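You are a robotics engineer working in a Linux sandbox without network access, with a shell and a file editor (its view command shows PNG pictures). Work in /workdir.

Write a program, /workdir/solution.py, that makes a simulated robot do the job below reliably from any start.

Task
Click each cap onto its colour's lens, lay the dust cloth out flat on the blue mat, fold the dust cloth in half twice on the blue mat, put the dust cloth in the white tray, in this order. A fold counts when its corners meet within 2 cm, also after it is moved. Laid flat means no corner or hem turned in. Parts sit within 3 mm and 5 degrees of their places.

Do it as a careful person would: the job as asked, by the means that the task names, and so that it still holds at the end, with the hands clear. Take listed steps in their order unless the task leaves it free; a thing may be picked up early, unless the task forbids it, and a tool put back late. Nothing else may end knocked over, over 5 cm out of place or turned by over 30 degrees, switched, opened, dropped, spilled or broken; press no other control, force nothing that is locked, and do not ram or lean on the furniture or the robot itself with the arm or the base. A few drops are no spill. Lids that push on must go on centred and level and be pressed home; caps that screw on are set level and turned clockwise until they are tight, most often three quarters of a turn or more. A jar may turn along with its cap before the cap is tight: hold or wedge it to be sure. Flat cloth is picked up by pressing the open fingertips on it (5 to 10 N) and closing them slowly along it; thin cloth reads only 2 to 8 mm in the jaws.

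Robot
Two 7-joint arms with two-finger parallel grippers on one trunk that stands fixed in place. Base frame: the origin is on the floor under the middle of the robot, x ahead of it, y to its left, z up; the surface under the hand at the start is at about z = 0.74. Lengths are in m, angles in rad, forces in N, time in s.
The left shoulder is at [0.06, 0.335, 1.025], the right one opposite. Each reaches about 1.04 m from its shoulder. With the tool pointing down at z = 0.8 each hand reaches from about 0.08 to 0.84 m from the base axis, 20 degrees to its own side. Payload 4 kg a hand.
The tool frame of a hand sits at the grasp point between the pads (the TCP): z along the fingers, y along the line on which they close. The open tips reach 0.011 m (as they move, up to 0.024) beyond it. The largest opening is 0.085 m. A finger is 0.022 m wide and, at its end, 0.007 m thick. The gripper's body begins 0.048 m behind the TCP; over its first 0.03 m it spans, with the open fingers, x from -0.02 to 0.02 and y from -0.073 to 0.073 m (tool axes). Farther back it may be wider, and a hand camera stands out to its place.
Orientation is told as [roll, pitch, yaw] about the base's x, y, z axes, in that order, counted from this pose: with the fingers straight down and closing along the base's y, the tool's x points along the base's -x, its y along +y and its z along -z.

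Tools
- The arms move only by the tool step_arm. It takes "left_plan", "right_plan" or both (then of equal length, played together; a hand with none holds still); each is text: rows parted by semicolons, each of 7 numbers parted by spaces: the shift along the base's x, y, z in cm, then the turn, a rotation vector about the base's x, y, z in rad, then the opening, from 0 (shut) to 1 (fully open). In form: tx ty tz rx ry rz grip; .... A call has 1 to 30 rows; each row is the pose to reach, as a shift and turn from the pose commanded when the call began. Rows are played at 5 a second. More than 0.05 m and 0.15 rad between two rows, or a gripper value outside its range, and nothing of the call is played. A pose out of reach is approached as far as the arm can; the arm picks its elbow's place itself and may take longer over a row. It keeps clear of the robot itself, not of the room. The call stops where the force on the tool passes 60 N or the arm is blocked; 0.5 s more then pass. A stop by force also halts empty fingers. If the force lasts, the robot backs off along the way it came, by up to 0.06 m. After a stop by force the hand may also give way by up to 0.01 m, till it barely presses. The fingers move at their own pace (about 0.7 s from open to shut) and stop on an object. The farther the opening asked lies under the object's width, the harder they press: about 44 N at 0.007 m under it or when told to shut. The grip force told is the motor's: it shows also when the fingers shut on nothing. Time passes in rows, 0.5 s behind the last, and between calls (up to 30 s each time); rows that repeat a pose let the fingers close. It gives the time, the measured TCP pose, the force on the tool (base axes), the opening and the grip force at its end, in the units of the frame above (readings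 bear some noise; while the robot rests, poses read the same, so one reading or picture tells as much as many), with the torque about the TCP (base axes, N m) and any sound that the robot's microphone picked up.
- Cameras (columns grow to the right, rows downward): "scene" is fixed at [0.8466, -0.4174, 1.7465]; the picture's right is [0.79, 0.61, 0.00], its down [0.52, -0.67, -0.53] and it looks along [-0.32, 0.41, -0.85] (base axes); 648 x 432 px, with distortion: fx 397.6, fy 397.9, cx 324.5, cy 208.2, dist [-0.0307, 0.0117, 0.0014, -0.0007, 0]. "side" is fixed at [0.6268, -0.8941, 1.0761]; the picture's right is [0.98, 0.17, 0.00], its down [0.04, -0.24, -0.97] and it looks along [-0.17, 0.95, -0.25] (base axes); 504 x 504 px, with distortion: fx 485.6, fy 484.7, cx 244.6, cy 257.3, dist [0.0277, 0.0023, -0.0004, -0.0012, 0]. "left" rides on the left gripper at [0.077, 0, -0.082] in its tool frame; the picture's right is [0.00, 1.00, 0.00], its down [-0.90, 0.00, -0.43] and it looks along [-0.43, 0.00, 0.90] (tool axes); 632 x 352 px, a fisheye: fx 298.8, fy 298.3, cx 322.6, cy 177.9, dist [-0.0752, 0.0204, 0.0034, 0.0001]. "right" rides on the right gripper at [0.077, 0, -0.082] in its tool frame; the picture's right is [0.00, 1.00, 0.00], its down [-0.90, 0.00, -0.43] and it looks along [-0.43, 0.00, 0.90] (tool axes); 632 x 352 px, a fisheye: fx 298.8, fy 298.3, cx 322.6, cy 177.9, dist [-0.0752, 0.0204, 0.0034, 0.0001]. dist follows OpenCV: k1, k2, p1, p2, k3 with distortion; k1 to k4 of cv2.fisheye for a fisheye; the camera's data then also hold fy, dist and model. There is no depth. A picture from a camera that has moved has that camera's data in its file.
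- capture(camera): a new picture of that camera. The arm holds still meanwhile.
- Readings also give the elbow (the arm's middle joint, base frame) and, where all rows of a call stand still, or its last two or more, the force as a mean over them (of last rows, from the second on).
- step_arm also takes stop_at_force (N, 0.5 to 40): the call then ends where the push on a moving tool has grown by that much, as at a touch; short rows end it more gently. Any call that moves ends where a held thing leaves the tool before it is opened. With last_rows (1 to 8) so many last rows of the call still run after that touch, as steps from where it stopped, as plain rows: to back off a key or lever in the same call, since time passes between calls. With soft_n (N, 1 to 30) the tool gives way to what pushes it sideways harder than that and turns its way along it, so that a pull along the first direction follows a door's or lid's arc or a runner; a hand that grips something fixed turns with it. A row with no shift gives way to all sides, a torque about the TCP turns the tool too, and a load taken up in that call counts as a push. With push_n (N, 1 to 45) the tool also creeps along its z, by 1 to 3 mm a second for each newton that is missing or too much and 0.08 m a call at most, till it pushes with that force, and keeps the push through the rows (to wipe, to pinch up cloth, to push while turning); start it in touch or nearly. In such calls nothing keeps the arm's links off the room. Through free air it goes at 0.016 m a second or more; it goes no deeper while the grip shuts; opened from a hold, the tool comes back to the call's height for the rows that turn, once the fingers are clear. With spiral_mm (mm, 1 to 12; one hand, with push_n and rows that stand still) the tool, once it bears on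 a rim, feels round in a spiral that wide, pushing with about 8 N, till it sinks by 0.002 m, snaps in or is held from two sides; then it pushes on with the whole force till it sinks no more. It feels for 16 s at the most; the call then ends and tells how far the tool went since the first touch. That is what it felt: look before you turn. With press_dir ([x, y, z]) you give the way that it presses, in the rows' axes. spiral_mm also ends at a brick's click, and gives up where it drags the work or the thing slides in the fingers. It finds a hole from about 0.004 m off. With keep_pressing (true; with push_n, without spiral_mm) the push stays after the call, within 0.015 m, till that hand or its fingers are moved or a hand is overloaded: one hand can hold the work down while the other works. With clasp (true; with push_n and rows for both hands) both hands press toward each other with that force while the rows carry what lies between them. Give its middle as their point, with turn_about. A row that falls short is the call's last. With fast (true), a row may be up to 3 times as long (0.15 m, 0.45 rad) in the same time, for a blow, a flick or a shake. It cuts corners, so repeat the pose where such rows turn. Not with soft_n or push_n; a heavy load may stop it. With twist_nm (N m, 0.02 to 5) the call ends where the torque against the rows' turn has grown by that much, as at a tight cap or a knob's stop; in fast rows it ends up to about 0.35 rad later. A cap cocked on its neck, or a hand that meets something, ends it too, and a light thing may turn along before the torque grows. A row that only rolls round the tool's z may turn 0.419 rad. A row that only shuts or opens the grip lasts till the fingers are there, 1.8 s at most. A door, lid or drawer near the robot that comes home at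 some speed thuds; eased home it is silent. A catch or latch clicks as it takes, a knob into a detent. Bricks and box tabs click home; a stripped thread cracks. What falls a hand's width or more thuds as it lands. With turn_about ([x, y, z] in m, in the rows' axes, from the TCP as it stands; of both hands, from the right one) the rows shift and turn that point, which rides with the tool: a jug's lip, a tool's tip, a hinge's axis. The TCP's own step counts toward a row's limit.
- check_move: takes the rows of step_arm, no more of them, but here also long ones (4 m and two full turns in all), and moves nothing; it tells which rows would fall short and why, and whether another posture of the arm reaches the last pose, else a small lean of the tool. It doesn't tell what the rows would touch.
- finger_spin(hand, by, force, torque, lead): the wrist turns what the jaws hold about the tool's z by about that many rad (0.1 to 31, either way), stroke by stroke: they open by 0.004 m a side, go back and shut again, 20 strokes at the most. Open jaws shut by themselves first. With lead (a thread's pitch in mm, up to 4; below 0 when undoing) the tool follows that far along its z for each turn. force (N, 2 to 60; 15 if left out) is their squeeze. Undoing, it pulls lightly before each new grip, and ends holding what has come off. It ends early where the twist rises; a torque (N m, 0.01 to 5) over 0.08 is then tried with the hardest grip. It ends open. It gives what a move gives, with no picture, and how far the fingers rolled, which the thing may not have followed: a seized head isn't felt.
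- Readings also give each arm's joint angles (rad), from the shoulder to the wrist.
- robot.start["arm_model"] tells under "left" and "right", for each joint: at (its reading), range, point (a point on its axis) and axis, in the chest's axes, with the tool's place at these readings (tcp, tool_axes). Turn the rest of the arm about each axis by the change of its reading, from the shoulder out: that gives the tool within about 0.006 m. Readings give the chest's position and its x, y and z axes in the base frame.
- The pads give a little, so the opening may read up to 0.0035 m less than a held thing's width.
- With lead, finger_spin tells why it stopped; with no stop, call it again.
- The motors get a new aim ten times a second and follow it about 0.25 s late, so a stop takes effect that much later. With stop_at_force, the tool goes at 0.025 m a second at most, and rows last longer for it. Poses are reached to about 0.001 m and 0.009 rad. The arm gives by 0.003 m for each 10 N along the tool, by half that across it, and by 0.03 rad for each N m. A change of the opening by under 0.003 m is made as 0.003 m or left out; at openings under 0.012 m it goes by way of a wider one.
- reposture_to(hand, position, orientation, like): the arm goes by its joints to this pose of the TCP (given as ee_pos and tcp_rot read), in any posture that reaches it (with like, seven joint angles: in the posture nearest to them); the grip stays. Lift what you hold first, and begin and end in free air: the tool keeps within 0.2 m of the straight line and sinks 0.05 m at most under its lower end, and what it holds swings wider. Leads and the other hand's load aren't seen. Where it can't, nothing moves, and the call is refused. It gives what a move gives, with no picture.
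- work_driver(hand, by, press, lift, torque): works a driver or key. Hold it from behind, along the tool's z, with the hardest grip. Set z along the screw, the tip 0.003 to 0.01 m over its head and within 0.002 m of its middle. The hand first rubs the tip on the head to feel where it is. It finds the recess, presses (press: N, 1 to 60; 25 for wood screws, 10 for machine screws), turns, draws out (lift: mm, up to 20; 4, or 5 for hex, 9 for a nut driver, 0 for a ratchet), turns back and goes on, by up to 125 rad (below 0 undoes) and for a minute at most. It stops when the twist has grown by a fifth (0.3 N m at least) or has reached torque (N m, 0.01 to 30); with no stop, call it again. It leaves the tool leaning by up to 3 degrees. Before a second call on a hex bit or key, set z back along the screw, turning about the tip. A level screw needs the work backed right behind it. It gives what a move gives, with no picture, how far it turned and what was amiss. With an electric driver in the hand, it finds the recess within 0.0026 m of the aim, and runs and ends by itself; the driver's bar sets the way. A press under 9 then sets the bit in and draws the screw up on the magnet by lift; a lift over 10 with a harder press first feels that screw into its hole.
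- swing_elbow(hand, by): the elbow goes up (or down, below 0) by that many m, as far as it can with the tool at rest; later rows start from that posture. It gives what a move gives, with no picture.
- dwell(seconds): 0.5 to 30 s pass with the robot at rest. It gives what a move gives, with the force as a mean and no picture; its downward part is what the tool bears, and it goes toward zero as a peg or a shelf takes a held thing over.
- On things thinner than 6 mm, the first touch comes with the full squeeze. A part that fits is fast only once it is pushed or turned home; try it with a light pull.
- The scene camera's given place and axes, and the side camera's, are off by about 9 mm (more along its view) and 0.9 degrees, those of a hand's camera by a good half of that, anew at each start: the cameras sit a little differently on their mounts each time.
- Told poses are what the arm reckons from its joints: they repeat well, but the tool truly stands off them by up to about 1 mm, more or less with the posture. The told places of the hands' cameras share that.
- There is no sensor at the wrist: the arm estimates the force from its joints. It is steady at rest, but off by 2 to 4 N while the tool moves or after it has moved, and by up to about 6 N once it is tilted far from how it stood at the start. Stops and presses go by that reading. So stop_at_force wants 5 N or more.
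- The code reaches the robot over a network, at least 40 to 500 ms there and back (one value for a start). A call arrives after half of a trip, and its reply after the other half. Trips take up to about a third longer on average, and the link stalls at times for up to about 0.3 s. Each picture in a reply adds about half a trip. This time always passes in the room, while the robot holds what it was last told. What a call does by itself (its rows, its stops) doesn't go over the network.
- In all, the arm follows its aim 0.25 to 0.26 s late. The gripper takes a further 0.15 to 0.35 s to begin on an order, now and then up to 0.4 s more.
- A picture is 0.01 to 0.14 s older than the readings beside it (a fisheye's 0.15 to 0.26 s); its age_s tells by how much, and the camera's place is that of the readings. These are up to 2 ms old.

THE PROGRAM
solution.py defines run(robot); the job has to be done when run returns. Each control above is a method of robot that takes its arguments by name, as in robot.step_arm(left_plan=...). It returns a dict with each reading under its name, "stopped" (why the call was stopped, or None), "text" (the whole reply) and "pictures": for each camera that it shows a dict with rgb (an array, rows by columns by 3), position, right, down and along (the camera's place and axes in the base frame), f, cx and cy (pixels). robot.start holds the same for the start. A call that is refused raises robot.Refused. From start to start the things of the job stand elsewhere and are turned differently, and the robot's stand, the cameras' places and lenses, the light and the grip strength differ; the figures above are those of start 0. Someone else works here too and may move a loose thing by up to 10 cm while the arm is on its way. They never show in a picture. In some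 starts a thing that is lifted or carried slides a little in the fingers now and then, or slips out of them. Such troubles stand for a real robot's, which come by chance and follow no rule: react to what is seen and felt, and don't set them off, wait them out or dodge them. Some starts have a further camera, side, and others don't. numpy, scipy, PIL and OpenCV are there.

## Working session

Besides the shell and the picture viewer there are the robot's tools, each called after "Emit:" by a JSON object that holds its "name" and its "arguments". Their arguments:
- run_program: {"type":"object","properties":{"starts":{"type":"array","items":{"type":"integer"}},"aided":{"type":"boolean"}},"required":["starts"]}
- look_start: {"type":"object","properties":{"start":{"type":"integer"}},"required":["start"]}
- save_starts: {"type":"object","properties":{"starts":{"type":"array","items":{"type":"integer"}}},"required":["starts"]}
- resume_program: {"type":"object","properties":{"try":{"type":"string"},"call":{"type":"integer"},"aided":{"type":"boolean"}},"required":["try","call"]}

Start 0 reads:
time_s: 0.0
left_ee_pos: [0.5244, 0.143, 1.0247]
left_tcp_rot: [0.002, 0.0, 0.0]
left_force: [0.0, 0.0, 0.0]
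left_ft_torque: [0.0, 0.0, 0.0]
left_width: 0.0853
left_grip_force: 0.0
left_joint angles: [0.005, 0.562, -0.665, 1.283, 0.34, 1.41, 2.492]
left_elbow: [0.281, 0.335, 1.3831]
right_ee_pos: [0.4761, -0.263, 1.0565]
right_tcp_rot: [0.0, -0.002, -0.002]
right_force: [0.0, 0.0, 0.0]
right_ft_torque: [0.0, 0.0, 0.0]
right_width: 0.0853
right_grip_force: 0.2
right_joint angles: [-0.55, 0.476, -1.11, 1.478, 0.428, 1.449, 2.574]
right_elbow: [0.2148, -0.4361, 1.401]
chest position: [0.0001, 0.0002, 1.0249]
chest axes: [[1.0, 0.0, 0.0], [0.0, 1.0, 0.0], [0.0, 0.0, 1.0]]
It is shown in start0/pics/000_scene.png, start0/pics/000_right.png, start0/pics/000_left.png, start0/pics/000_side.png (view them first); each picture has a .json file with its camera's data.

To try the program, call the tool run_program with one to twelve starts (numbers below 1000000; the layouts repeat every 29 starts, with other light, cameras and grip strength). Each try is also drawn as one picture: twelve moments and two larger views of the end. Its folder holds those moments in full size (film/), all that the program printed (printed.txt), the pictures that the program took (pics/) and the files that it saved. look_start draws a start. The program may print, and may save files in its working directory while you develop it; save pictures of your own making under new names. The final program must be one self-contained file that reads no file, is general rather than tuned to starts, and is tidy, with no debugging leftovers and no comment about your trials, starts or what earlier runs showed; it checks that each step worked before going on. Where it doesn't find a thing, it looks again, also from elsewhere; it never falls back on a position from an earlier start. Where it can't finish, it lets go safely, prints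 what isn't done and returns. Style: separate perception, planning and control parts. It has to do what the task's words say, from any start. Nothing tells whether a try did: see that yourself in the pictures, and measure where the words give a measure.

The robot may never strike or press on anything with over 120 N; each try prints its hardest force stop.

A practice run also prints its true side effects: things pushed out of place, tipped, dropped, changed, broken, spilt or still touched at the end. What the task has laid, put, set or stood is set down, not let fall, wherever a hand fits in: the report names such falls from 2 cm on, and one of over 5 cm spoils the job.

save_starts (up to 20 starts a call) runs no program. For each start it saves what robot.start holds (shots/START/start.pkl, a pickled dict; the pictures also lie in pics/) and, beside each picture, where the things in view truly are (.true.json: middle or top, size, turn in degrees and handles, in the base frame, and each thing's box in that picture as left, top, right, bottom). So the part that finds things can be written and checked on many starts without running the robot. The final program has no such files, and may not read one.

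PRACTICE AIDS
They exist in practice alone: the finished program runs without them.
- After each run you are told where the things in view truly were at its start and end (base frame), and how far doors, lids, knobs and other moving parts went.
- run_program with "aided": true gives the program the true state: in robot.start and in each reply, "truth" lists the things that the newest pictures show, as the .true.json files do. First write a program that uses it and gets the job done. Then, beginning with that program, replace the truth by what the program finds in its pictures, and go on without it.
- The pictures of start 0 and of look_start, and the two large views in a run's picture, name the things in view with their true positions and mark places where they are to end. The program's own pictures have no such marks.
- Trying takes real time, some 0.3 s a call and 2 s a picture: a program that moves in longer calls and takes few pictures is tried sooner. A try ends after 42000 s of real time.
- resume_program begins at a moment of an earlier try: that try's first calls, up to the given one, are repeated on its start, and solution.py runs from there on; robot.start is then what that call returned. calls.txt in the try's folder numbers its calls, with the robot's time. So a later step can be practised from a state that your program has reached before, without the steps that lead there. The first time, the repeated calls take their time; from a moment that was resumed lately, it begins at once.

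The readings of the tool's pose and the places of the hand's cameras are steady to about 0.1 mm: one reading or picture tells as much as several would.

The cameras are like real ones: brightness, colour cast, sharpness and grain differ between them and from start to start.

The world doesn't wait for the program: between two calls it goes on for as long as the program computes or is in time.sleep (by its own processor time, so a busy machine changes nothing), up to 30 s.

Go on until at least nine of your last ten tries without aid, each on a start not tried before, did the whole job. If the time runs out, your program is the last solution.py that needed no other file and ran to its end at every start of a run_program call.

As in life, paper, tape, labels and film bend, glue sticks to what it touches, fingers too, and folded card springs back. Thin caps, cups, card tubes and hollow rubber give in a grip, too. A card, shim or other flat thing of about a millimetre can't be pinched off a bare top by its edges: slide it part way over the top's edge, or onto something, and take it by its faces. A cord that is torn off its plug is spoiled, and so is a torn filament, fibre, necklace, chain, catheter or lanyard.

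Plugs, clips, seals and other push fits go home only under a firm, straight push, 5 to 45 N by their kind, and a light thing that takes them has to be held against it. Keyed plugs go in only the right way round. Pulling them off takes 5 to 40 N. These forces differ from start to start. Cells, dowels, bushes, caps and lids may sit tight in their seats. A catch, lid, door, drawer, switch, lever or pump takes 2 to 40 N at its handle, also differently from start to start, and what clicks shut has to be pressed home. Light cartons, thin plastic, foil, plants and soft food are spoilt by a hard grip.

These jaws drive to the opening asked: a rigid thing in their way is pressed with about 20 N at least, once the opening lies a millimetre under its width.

```bash
cd /workdir; ls -laR . | head -50; cat start0/pics/*.json; nproc; free -g; python3 -c "import cv2, numpy, scipy; print(cv2.__version__, numpy.__version__, scipy.__version__)"
```

```text
.:
total 16
drwxr-xr-x  4 agent agent 4096 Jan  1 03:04 .
drwxr-xr-x 22 root  root  4096 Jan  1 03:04 ..
drwxr-xr-x  2 agent agent 4096 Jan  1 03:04 pics
drwxr-xr-x  3 agent agent 4096 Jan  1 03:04 start0

./pics:
total 8
drwxr-xr-x 2 agent agent 4096 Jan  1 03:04 .
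drwxr-xr-x 4 agent agent 4096 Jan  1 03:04 ..

./start0:
total 12
drwxr-xr-x 3 agent agent 4096 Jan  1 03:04 .
drwxr-xr-x 4 agent agent 4096 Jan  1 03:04 ..
drwxr-xr-x 2 agent agent 4096 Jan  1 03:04 pics

./start0/pics:
total 1384
drwxr-xr-x 2 agent agent   4096 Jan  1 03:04 .
drwxr-xr-x 3 agent agent   4096 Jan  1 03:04 ..
-rw-r--r-- 1 agent agent    270 Jan  1  1970 000_left.json
-rw-r--r-- 1 agent agent 308800 Jan  1  1970 000_left.png
-rw-r--r-- 1 agent agent    271 Jan  1  1970 000_right.json
-rw-r--r-- 1 agent agent 289638 Jan  1  1970 000_right.png
-rw-r--r-- 1 agent agent    275 Jan  1  1970 000_scene.json
-rw-r--r-- 1 agent agent 441413 Jan  1  1970 000_scene.png
-rw-r--r-- 1 agent agent    276 Jan  1  1970 000_side.json
-rw-r--r-- 1 agent agent 345766 Jan  1  1970 000_side.png
{"position": [0.4477, 0.1416, 1.1069], "right": [0.001, 1.0, 0.0006], "down": [0.9031, -0.0012, 0.4294], "along": [0.4294, 0.0002, -0.9031], "f": 298.8, "cx": 322.6, "cy": 177.9, "fy": 298.3, "dist": [-0.0752, 0.0204, 0.0034, 0.0001], "model": "fisheye", "age_s": 0.214}{"position": [0.399, -0.2642, 1.1372], "right": [0.0024, 1.0, -0.0004], "down": [0.9024, -0.002, 0.4309], "along": [0.4309, -0.0014, -0.9024], "f": 298.8, "cx": 322.6, "cy": 177.9, "fy": 298.3, "dist": [-0.0752, 0.0204, 0.0034, 0.0001], "model": "fisheye", "age_s": 0.17}{"position": [0.8466, -0.4174, 1.7465], "right": [0.7904, 0.6126, 0.0], "down": [0.5214, -0.6727, -0.525], "along": [-0.3216, 0.415, -0.8511], "f": 397.6, "cx": 324.5, "cy": 208.2, "fy": 397.9, "dist": [-0.0307, 0.0117, 0.0014, -0.0007, 0], "model": "radial", "age_s": 0.128}{"position": [0.6268, -0.8941, 1.0761], "right": [0.9848, 0.1736, 0.0], "down": [0.0432, -0.2449, -0.9686], "along": [-0.1682, 0.9539, -0.2487], "f": 485.6, "cx": 244.6, "cy": 257.3, "fy":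 484.7, "dist": [0.0277, 0.0023, -0.0004, -0.0012, 0], "model": "radial", "age_s": 0.12}2
               total        used        free      shared  buff/cache   available
Mem:               3           0           3           0           0           3
Swap:              0           0           0
4.12.0 2.3.5 1.16.1
```

View /workdir/start0/pics/000_scene.png

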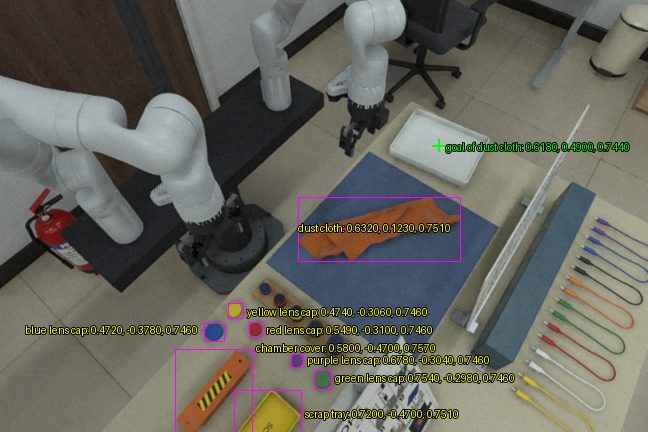

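View /workdir/start0/pics/000_right.png

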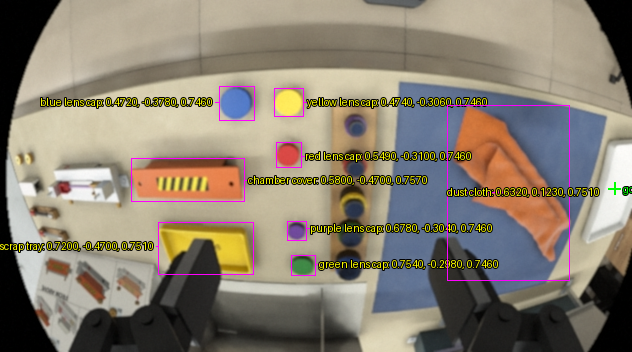

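View /workdir/start0/pics/000_left.png

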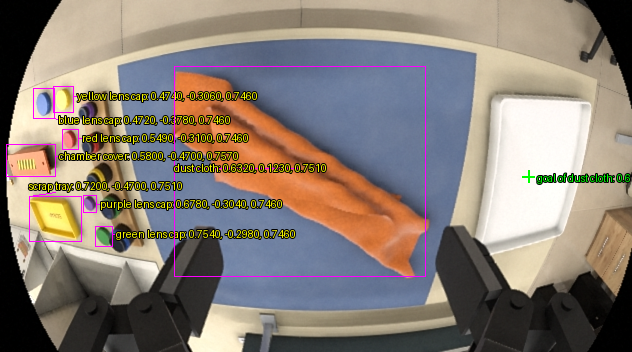

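View /workdir/start0/pics/000_side.png

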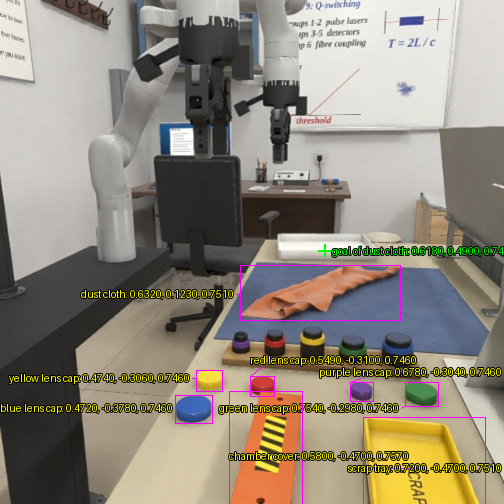

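Emit:
{"name": "save_starts", "arguments": {"starts": [0,1,2,3,4,5,6,7,8,9,10,11,12,13,14,15,16,17,18,19]}}

```text
shots/0: start.pkl, pics/000_scene.true.json, pics/000_right.true.json, pics/000_left.true.json, pics/000_side.true.json
shots/1: start.pkl, pics/000_scene.true.json, pics/000_right.true.json, pics/000_left.true.json, pics/000_side.true.json
shots/2: start.pkl, pics/000_scene.true.json, pics/000_right.true.json, pics/000_left.true.json, pics/000_side.true.json
shots/3: start.pkl, pics/000_scene.true.json, pics/000_right.true.json, pics/000_left.true.json, pics/000_side.true.json
shots/4: start.pkl, pics/000_scene.true.json, pics/000_right.true.json, pics/000_left.true.json, pics/000_side.true.json
shots/5: start.pkl, pics/000_scene.true.json, pics/000_right.true.json, pics/000_left.true.json, pics/000_side.true.json
shots/6: start.pkl, pics/000_scene.true.json, pics/000_right.true.json, pics/000_left.true.json, pics/000_side.true.json
shots/7: start.pkl, pics/000_scene.true.json, pics/000_right.true.json, pics/000_left.true.json, pics/000_side.true.json
shots/8: start.pkl, pics/000_scene.true.json, pics/000_right.true.json, pics/000_left.true.json, pics/000_side.true.json
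shots/9: start.pkl, pics/000_scene.true.json, pics/000_right.true.json, pics/000_left.true.json, pics/000_side.true.json
shots/10: start.pkl, pics/000_scene.true.json, pics/000_right.true.json, pics/000_left.true.json, pics/000_side.true.json
shots/11: start.pkl, pics/000_scene.true.json, pics/000_right.true.json, pics/000_left.true.json, pics/000_side.true.json
shots/12: start.pkl, pics/000_scene.true.json, pics/000_right.true.json, pics/000_left.true.json, pics/000_side.true.json
shots/13: start.pkl, pics/000_scene.true.json, pics/000_right.true.json, pics/000_left.true.json, pics/000_side.true.json
shots/14: start.pkl, pics/000_scene.true.json, pics/000_right.true.json, pics/000_left.true.json, pics/000_side.true.json
shots/15: start.pkl, pics/000_scene.true.json, pics/000_right.true.json, pics/000_left.true.json, pics/000_side.true.json
shots/16: start.pkl, pics/000_scene.true.json, pics/000_right.true.json, pics/000_left.true.json, pics/000_side.true.json
shots/17: start.pkl, pics/000_scene.true.json, pics/000_right.true.json, pics/000_left.true.json, pics/000_side.true.json
shots/18: start.pkl, pics/000_scene.true.json, pics/000_right.true.json, pics/000_left.true.json, pics/000_side.true.json
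shots/19: start.pkl, pics/000_scene.true.json, pics/000_right.true.json, pics/000_left.true.json, pics/000_side.true.json
```

```bash
cd /workdir; ls shots/0 shots/0/pics; cat shots/0/pics/000_scene.true.json; echo; cat shots/0/pics/000_right.true.json; python3 -c "
import pickle
d=pickle.load(open('shots/0/start.pkl','rb'))
for k,v in d.items():
    if k=='pictures':
        for c,p in v.items(): print(c,{kk:(vv if kk!='rgb' else vv.shape) for kk,vv in p.items()})
    else: print(k,repr(v))
"
```

```text
shots/0:
pics
start.pkl

shots/0/pics:
000_left.json
000_left.png
000_left.true.json
000_right.json
000_right.png
000_right.true.json
000_scene.json
000_scene.png
000_scene.true.json
000_side.json
000_side.png
000_side.true.json
{"time_s": 0.0, "things": [{"name": "purple lens cap", "centre": [0.678, -0.304, 0.746], "size": [0.028, 0.028, 0.012], "yaw": -99.0, "tilt": 0, "foot_top_z": [0.74, 0.752], "box": [291, 354, 303, 367]}, {"name": "red lens cap", "centre": [0.549, -0.31, 0.746], "size": [0.032, 0.032, 0.012], "yaw": -93.0, "tilt": 0, "foot_top_z": [0.74, 0.752], "box": [249, 322, 262, 336]}, {"name": "yellow lens cap", "centre": [0.474, -0.306, 0.746], "size": [0.036, 0.036, 0.012], "yaw": -72.0, "tilt": 0, "foot_top_z": [0.74, 0.752], "box": [228, 303, 243, 318]}, {"name": "green lens cap", "centre": [0.754, -0.298, 0.746], "size": [0.04, 0.04, 0.012], "yaw": -80.0, "tilt": 0, "foot_top_z": [0.74, 0.752], "box": [314, 370, 331, 389]}, {"name": "blue lens cap", "centre": [0.472, -0.378, 0.746], "size": [0.044, 0.044, 0.012], "yaw": 99.0, "tilt": 0, "foot_top_z": [0.74, 0.752], "box": [204, 323, 224, 341]}, {"name": "dust cloth", "centre": [0.632, 0.123, 0.751], "corners": [[0.691, 0.296, 0.749], [0.472, -0.053, 0.743], [0.557, -0.065, 0.75], [0.803, 0.276, 0.755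]], "top_z": 0.775, "own_corners": [[0.472, -0.053, 0.743], [0.631, -0.012, 0.743], [0.796, 0.29, 0.761], [0.654, 0.249, 0.743]], "lies_open": 0.39, "box": [298, 197, 460, 261]}, {"name": "blue mat", "top": [0.675, 0.09, 0.742], "size": [0.5, 0.46], "yaw": -90.0}, {"name": "white tray", "top": [0.618, 0.49, 0.744], "size": [0.205, 0.255], "yaw": -83.0}, {"name": "chamber cover", "centre": [0.58, -0.47, 0.757], "size": [0.188, 0.05, 0.035], "yaw": -90.0, "tilt": 0, "foot_top_z": [0.74, 0.775], "box": [175, 349, 252, 436]}, {"name": "scrap tray", "centre": [0.72, -0.47, 0.751], "size": [0.165, 0.09, 0.022], "yaw": -90.0, "tilt": 0, "foot_top_z": [0.74, 0.762], "box": [234, 390, 301, 436]}]}
{"time_s": 0.0, "things": [{"name": "purple lens cap", "centre": [0.678, -0.304, 0.746], "size": [0.028, 0.028, 0.012], "yaw": -99.0, "tilt": 0, "foot_top_z": [0.74, 0.752], "box": [287, 221, 306, 240]}, {"name": "red lens cap", "centre": [0.549, -0.31, 0.746], "size": [0.032, 0.032, 0.012], "yaw": -93.0, "tilt": 0, "foot_top_z": [0.74, 0.752], "box": [276, 142, 301, 167]}, {"name": "yellow lens cap", "centre": [0.474, -0.306, 0.746], "size": [0.036, 0.036, 0.012], "yaw": -72.0, "tilt": 0, "foot_top_z": [0.74, 0.752], "box": [274, 88, 303, 116]}, {"name": "green lens cap", "centre": [0.754, -0.298, 0.746], "size": [0.04, 0.04, 0.012], "yaw": -80.0, "tilt": 0, "foot_top_z": [0.74, 0.752], "box": [291, 255, 315, 275]}, {"name": "blue lens cap", "centre": [0.472, -0.378, 0.746], "size": [0.044, 0.044, 0.012], "yaw": 99.0, "tilt": 0, "foot_top_z": [0.74, 0.752], "box": [219, 86, 254, 120]}, {"name": "dust cloth", "centre": [0.632, 0.123, 0.751], "corners": [[0.691, 0.296, 0.749], [0.472, -0.053, 0.743], [0.557, -0.065, 0.75], [0.803, 0.276, 0.755]], "top_z": 0.775, "own_corners": [[0.472, -0.053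, 0.743], [0.631, -0.012, 0.743], [0.796, 0.29, 0.761], [0.654, 0.249, 0.743]], "lies_open": 0.39, "box": [447, 105, 569, 280]}, {"name": "blue mat", "top": [0.675, 0.09, 0.742], "size": [0.5, 0.46], "yaw": -90.0}, {"name": "white tray", "top": [0.618, 0.49, 0.744], "size": [0.205, 0.255], "yaw": -83.0}, {"name": "chamber cover", "centre": [0.58, -0.47, 0.757], "size": [0.188, 0.05, 0.035], "yaw": -90.0, "tilt": 0, "foot_top_z": [0.74, 0.775], "box": [131, 158, 244, 201]}, {"name": "scrap tray", "centre": [0.72, -0.47, 0.751], "size": [0.165, 0.09, 0.022], "yaw": -90.0, "tilt": 0, "foot_top_z": [0.74, 0.762], "box": [158, 222, 253, 274]}]}stopped None
text 'time_s: 0.0\nleft_ee_pos: [0.5244, 0.143, 1.0247]\nleft_tcp_rot: [0.002, 0.0, 0.0]\nleft_force: [0.0, 0.0, 0.0]\nleft_ft_torque: [0.0, 0.0, 0.0]\nleft_width: 0.0853\nleft_grip_force: 0.0\nleft_joint angles: [0.005, 0.562, -0.665, 1.283, 0.34, 1.41, 2.492]\nleft_elbow: [0.281, 0.335, 1.3831]\nright_ee_pos: [0.4761, -0.263, 1.0565]\nright_tcp_rot: [0.0, -0.002, -0.002]\nright_force: [0.0, 0.0, 0.0]\nright_ft_torque: [0.0, 0.0, 0.0]\nright_width: 0.0853\nright_grip_force: 0.2\nright_joint angles: [-0.55, 0.476, -1.11, 1.478, 0.428, 1.449, 2.574]\nright_elbow: [0.2148, -0.4361, 1.401]\nchest position: [0.0001, 0.0002, 1.0249]\nchest axes: [[1.0, 0.0, 0.0], [0.0, 1.0, 0.0], [0.0, 0.0, 1.0]]'
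time_s 0.0
left_ee_pos [0.5244, 0.143, 1.0247]
left_tcp_rot [0.002, 0.0, 0.0]
left_force [0.0, 0.0, 0.0]
left_ft_torque [0.0, 0.0, 0.0]
left_width 0.0853
left_grip_force 0.0
left_joint angles [0.005, 0.562, -0.665, 1.283, 0.34, 1.41, 2.492]
left_elbow [0.281, 0.335, 1.3831]
right_ee_pos [0.4761, -0.263, 1.0565]
right_tcp_rot [0.0, -0.002, -0.002]
right_force [0.0, 0.0, 0.0]
right_ft_torque [0.0, 0.0, 0.0]
right_width 0.0853
right_grip_force 0.2
right_joint angles [-0.55, 0.476, -1.11, 1.478, 0.428, 1.449, 2.574]
right_elbow [0.2148, -0.4361, 1.401]
chest position [0.0001, 0.0002, 1.0249]
chest axes [[1.0, 0.0, 0.0], [0.0, 1.0, 0.0], [0.0, 0.0, 1.0]]
scene {'position': array([ 0.8466, -0.4174,  1.7465]), 'right': array([0.7904, 0.6126, 0.    ]), 'down': array([ 0.5214, -0.6727, -0.525 ]), 'along': array([-0.3216,  0.415 , -0.8511]), 'f': 397.6, 'cx': 324.5, 'cy': 208.2, 'fy': 397.9, 'dist': array([-0.0307,  0.0117,  0.0014, -0.0007,  0.    ]), 'model': 'radial', 'age_s': 0.128, 'rgb': (432, 648, 3)}
right {'position': array([ 0.399 , -0.2642,  1.1372]), 'right': array([ 2.4e-03,  1.0e+00, -4.0e-04]), 'down': array([ 0.9024, -0.002 ,  0.4309]), 'along': array([ 0.4309, -0.0014, -0.9024]), 'f': 298.8, 'cx': 322.6, 'cy': 177.9, 'fy': 298.3, 'dist': array([-0.0752,  0.0204,  0.0034,  0.0001]), 'model': 'fisheye', 'age_s': 0.17, 'rgb': (352, 632, 3)}
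left {'position': array([0.4477, 0.1416, 1.1069]), 'right': array([1.e-03, 1.e+00, 6.e-04]), 'down': array([ 0.9031, -0.0012,  0.4294]), 'along': array([ 4.294e-01,  2.000e-04, -9.031e-01]), 'f': 298.8, 'cx': 322.6, 'cy': 177.9, 'fy': 298.3, 'dist': array([-0.0752,  0.0204,  0.0034,  0.0001]), 'model': 'fisheye', 'age_s': 0.214, 'rgb': (352, 632, 3)}
side {'position': array([ 0.6268, -0.8941,  1.0761]), 'right': array([0.9848, 0.1736, 0.    ]), 'down': array([ 0.0432, -0.2449, -0.9686]), 'along': array([-0.1682,  0.9539, -0.2487]), 'f': 485.6, 'cx': 244.6, 'cy': 257.3, 'fy': 484.7, 'dist': array([ 0.0277,  0.0023, -0.0004, -0.0012,  0.    ]), 'model': 'radial', 'age_s': 0.12, 'rgb': (504, 504, 3)}
arm_model {'left': {'at': [0.00576, 0.562, -0.6648, 1.28264, 0.34034, 1.4097, 2.49285], 'range': [[-3.05433, 3.05433], [-2.19911, 2.19911], [-3.05433, 3.05433], [0.03491, 2.53073], [-3.05433, 3.05433], [-2.04204, 2.04204], [-3.05433, 3.05433]], 'point': [[0.06, 0.33, -0.1284], [0.06, 0.3354, 0.0], [0.1722, 0.3411, 0.178], [0.2809, 0.3354, 0.3581], [0.4415, 0.2062, 0.3265], [0.5247, 0.143, 0.3094], [0.5245, 0.143, 0.142]], 'axis': [[0.0, 0.0, -1.0], [0.0058, 1.0, 0.0], [0.5329, -0.0031, 0.8462], [0.5265, 0.784, -0.3287], [0.7866, -0.596, -0.1616], [0.604, 0.797, 0.0007], [-0.0005, 0.0014, -1.0]], 'slides': [False, False, False, False, False, False, False], 'tcp': [0.5244, 0.1432, -0.0001], 'tool_axes': [[-1.0, -0.0002, 0.0005], [-0.0002, 1.0, 0.0014], [-0.0005, 0.0014, -1.0]]}, 'right': {'at': [-0.55048, 0.47613, -1.1102, 1.47864, 0.42691, 1.44827, 2.57436], 'range': [[-3.05433, 3.05433], [-2.19911, 2.19911], [-3.05433, 3.05433], [0.03491, 2.53073], [-3.05433, 3.05433], [-2.04204, 2.04204], [-3.05433, 3.05433]], 'point': [[0.06, -0.33, -0.1284], [0.0572, -0.3346, 0.0], [0.136, -0.3905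, 0.187], [0.2153, -0.4358, 0.3766], [0.3871, -0.3198, 0.354], [0.4758, -0.2633, 0.3412], [0.4759, -0.2631, 0.1737]], 'axis': [[0.0, 0.0, 1.0], [0.5232, 0.8522, 0.0], [-0.3906, 0.2397, -0.8888], [-0.446, 0.7953, 0.4105], [-0.8379, -0.5323, 0.121], [-0.5363, 0.844, -0.0005], [-0.0013, -0.0002, 1.0]], 'slides': [False, False, False, False, False, False, False], 'tcp': [0.4761, -0.2631, 0.0317], 'tool_axes': [[-1.0, 0.0012, -0.0013], [0.0012, 1.0, 0.0002], [0.0013, 0.0002, -1.0]]}}
```

Emit:
{"name": "save_starts", "arguments": {"starts": [20,21,22,23,24,25,26,27,28,29,30,31,32,33,34,35,36,37,38,39]}}

```text
shots/20: start.pkl, pics/000_scene.true.json, pics/000_right.true.json, pics/000_left.true.json, pics/000_side.true.json
shots/21: start.pkl, pics/000_scene.true.json, pics/000_right.true.json, pics/000_left.true.json, pics/000_side.true.json
shots/22: start.pkl, pics/000_scene.true.json, pics/000_right.true.json, pics/000_left.true.json, pics/000_side.true.json
shots/23: start.pkl, pics/000_scene.true.json, pics/000_right.true.json, pics/000_left.true.json, pics/000_side.true.json
shots/24: start.pkl, pics/000_scene.true.json, pics/000_right.true.json, pics/000_left.true.json, pics/000_side.true.json
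shots/25: start.pkl, pics/000_scene.true.json, pics/000_right.true.json, pics/000_left.true.json, pics/000_side.true.json
shots/26: start.pkl, pics/000_scene.true.json, pics/000_right.true.json, pics/000_left.true.json, pics/000_side.true.json
shots/27: start.pkl, pics/000_scene.true.json, pics/000_right.true.json, pics/000_left.true.json, pics/000_side.true.json
shots/28: start.pkl, pics/000_scene.true.json, pics/000_right.true.json, pics/000_left.true.json, pics/000_side.true.json
shots/29: start.pkl, pics/000_scene.true.json, pics/000_right.true.json, pics/000_left.true.json, pics/000_side.true.json
shots/30: start.pkl, pics/000_scene.true.json, pics/000_right.true.json, pics/000_left.true.json, pics/000_side.true.json
shots/31: start.pkl, pics/000_scene.true.json, pics/000_right.true.json, pics/000_left.true.json, pics/000_side.true.json
shots/32: start.pkl, pics/000_scene.true.json, pics/000_right.true.json, pics/000_left.true.json, pics/000_side.true.json
shots/33: start.pkl, pics/000_scene.true.json, pics/000_right.true.json, pics/000_left.true.json, pics/000_side.true.json
shots/34: start.pkl, pics/000_scene.true.json, pics/000_right.true.json, pics/000_left.true.json, pics/000_side.true.json
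shots/35: start.pkl, pics/000_scene.true.json, pics/000_right.true.json, pics/000_left.true.json, pics/000_side.true.json
shots/36: start.pkl, pics/000_scene.true.json, pics/000_right.true.json, pics/000_left.true.json, pics/000_side.true.json
shots/37: start.pkl, pics/000_scene.true.json, pics/000_right.true.json, pics/000_left.true.json, pics/000_side.true.json
shots/38: start.pkl, pics/000_scene.true.json, pics/000_right.true.json, pics/000_left.true.json, pics/000_side.true.json
shots/39: start.pkl, pics/000_scene.true.json, pics/000_right.true.json, pics/000_left.true.json, pics/000_side.true.json
```

```bash
cd /workdir; mkdir -p v; cat > montage.py <<'E'
import sys, cv2, numpy as np
def montage(files, cols, out, scale=1.0, labels=None):
    ims=[]
    for i,f in enumerate(files):
        im=cv2.imread(f) if isinstance(f,str) else f
        if im is None: im=np.zeros((100,100,3),np.uint8)
        im=cv2.resize(im,None,fx=scale,fy=scale,interpolation=cv2.INTER_AREA if scale<1 else cv2.INTER_CUBIC)
        if labels: cv2.putText(im,str(labels[i]),(4,16),0,0.55,(0,255,255),2)
        ims.append(im)
    h=max(i.shape[0] for i in ims); w=max(i.shape[1] for i in ims)
    rows=(len(ims)+cols-1)//cols
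    M=np.zeros((rows*h,cols*w,3),np.uint8)
    for k,im in enumerate(ims):
        M[k//cols*h:k//cols*h+im.shape[0],k%cols*w:k%cols*w+im.shape[1]]=im
    cv2.imwrite(out,M)
if __name__=='__main__':
    cols=int(sys.argv[1]); scale=float(sys.argv[2]); out=sys.argv[3]; fs=sys.argv[4:]
    montage(fs,cols,out,scale,[f.split('/')[-1][:-4] if 'shots' not in f else f.split('/')[1] for f in fs])
E
python3 montage.py 3 1 v/m1.png $(for i in 0 1 2 3 4 5 6 7 8; do echo shots/$i/pics/000_scene.png; done)
python3 montage.py 3 1 v/m2.png $(for i in 9 10 11 12 13 14 15 16 17; do echo shots/$i/pics/000_scene.png; done)
```

```text
(no output)
```

View /workdir/v/m1.png

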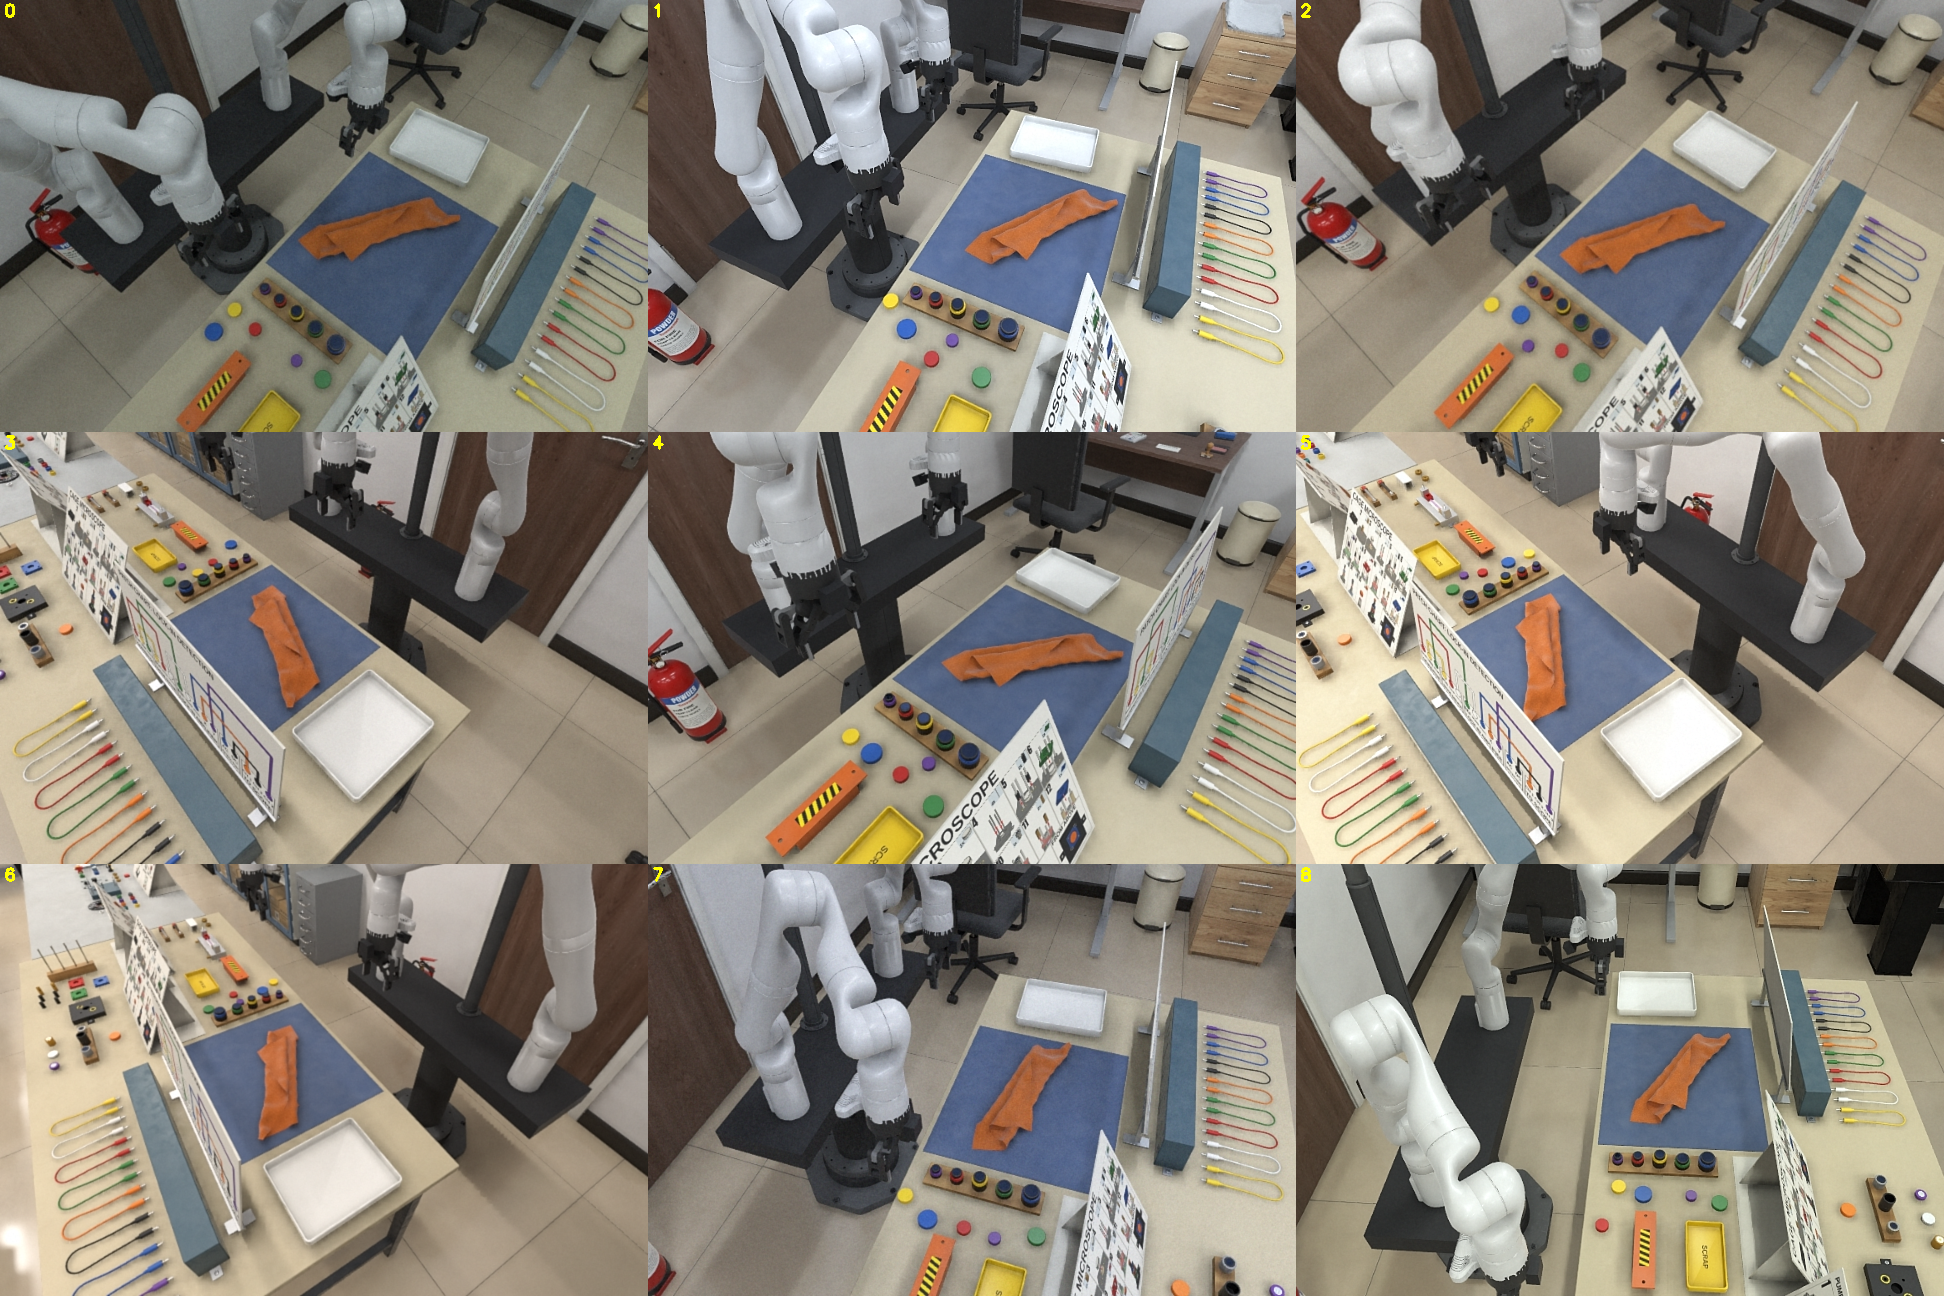

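```bash
cd /workdir; python3 - <<'E'
import json,pickle,numpy as np
for s in range(32):
    t=json.load(open(f'shots/{s}/pics/000_scene.true.json'))['things']
    d=pickle.load(open(f'shots/{s}/start.pkl','rb'))
    T={x['name']:x for x in t}
    c=T['dust cloth']
    print(s,'mat',T['blue mat']['top'],T['blue mat']['size'],T['blue mat']['yaw'],'tray',T['white tray']['top'],T['white tray']['size'],T['white tray']['yaw'],'open',c.get('lies_open'),'ztop',c['top_z'], list(d['pictures'].keys()))
    print('    caps',[(x['name'].split()[0],x['centre'][:2],x['size'][0]) for x in t if 'cap' in x['name']], [x['name'] for x in t if 'cap' not in x['name']][3:])
E
```

```text
0 mat [0.675, 0.09, 0.742] [0.5, 0.46] -90.0 tray [0.618, 0.49, 0.744] [0.205, 0.255] -83.0 open 0.39 ztop 0.775 ['scene', 'right', 'left', 'side']
    caps [('purple', [0.678, -0.304], 0.028), ('red', [0.549, -0.31], 0.032), ('yellow', [0.474, -0.306], 0.036), ('green', [0.754, -0.298], 0.04), ('blue', [0.472, -0.378], 0.044)] ['chamber cover', 'scrap tray']
1 mat [0.675, -0.06, 0.742] [0.5, 0.46] -90.0 tray [0.643, 0.329, 0.744] [0.205, 0.255] -85.0 open 0.39 ztop 0.774 ['scene', 'right', 'left', 'side']
    caps [('purple', [0.628, -0.434], 0.028), ('red', [0.605, -0.488], 0.032), ('yellow', [0.453, -0.407], 0.036), ('green', [0.717, -0.48], 0.04), ('blue', [0.522, -0.451], 0.044)] ['chamber cover']
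2 mat [0.675, -0.06, 0.742] [0.5, 0.46] -90.0 tray [0.658, 0.339, 0.744] [0.205, 0.255] -93.0 open 0.39 ztop 0.775 ['scene', 'right', 'left', 'side']
    caps [('purple', [0.605, -0.489], 0.028), ('red', [0.674, -0.447], 0.032), ('yellow', [0.461, -0.474], 0.036), ('green', [0.743, -0.454], 0.04), ('blue', [0.536, -0.446], 0.044)] ['chamber cover']
3 mat [0.675, 0.04, 0.742] [0.5, 0.46] -90.0 tray [0.673, 0.436, 0.744] [0.205, 0.255] -91.0 open 0.38 ztop 0.775 ['scene', 'right', 'left', 'side']
    caps [('purple', [0.68, -0.404], 0.028), ('red', [0.59, -0.352], 0.032), ('yellow', [0.658, -0.336], 0.036), ('green', [0.749, -0.363], 0.04), ('blue', [0.487, -0.395], 0.044)] ['chamber cover', 'scrap tray']
4 mat [0.675, -0.06, 0.742] [0.5, 0.46] -90.0 tray [0.59, 0.328, 0.744] [0.205, 0.255] -94.0 open 0.39 ztop 0.775 ['scene', 'right', 'left', 'side']
    caps [('purple', [0.671, -0.426], 0.028), ('red', [0.643, -0.478], 0.032), ('yellow', [0.497, -0.482], 0.036), ('green', [0.738, -0.486], 0.04), ('blue', [0.562, -0.482], 0.044)] ['chamber cover', 'scrap tray']Traceback (most recent call last):
  File "<stdin>", line 7, in <module>
KeyError: 'top'
```

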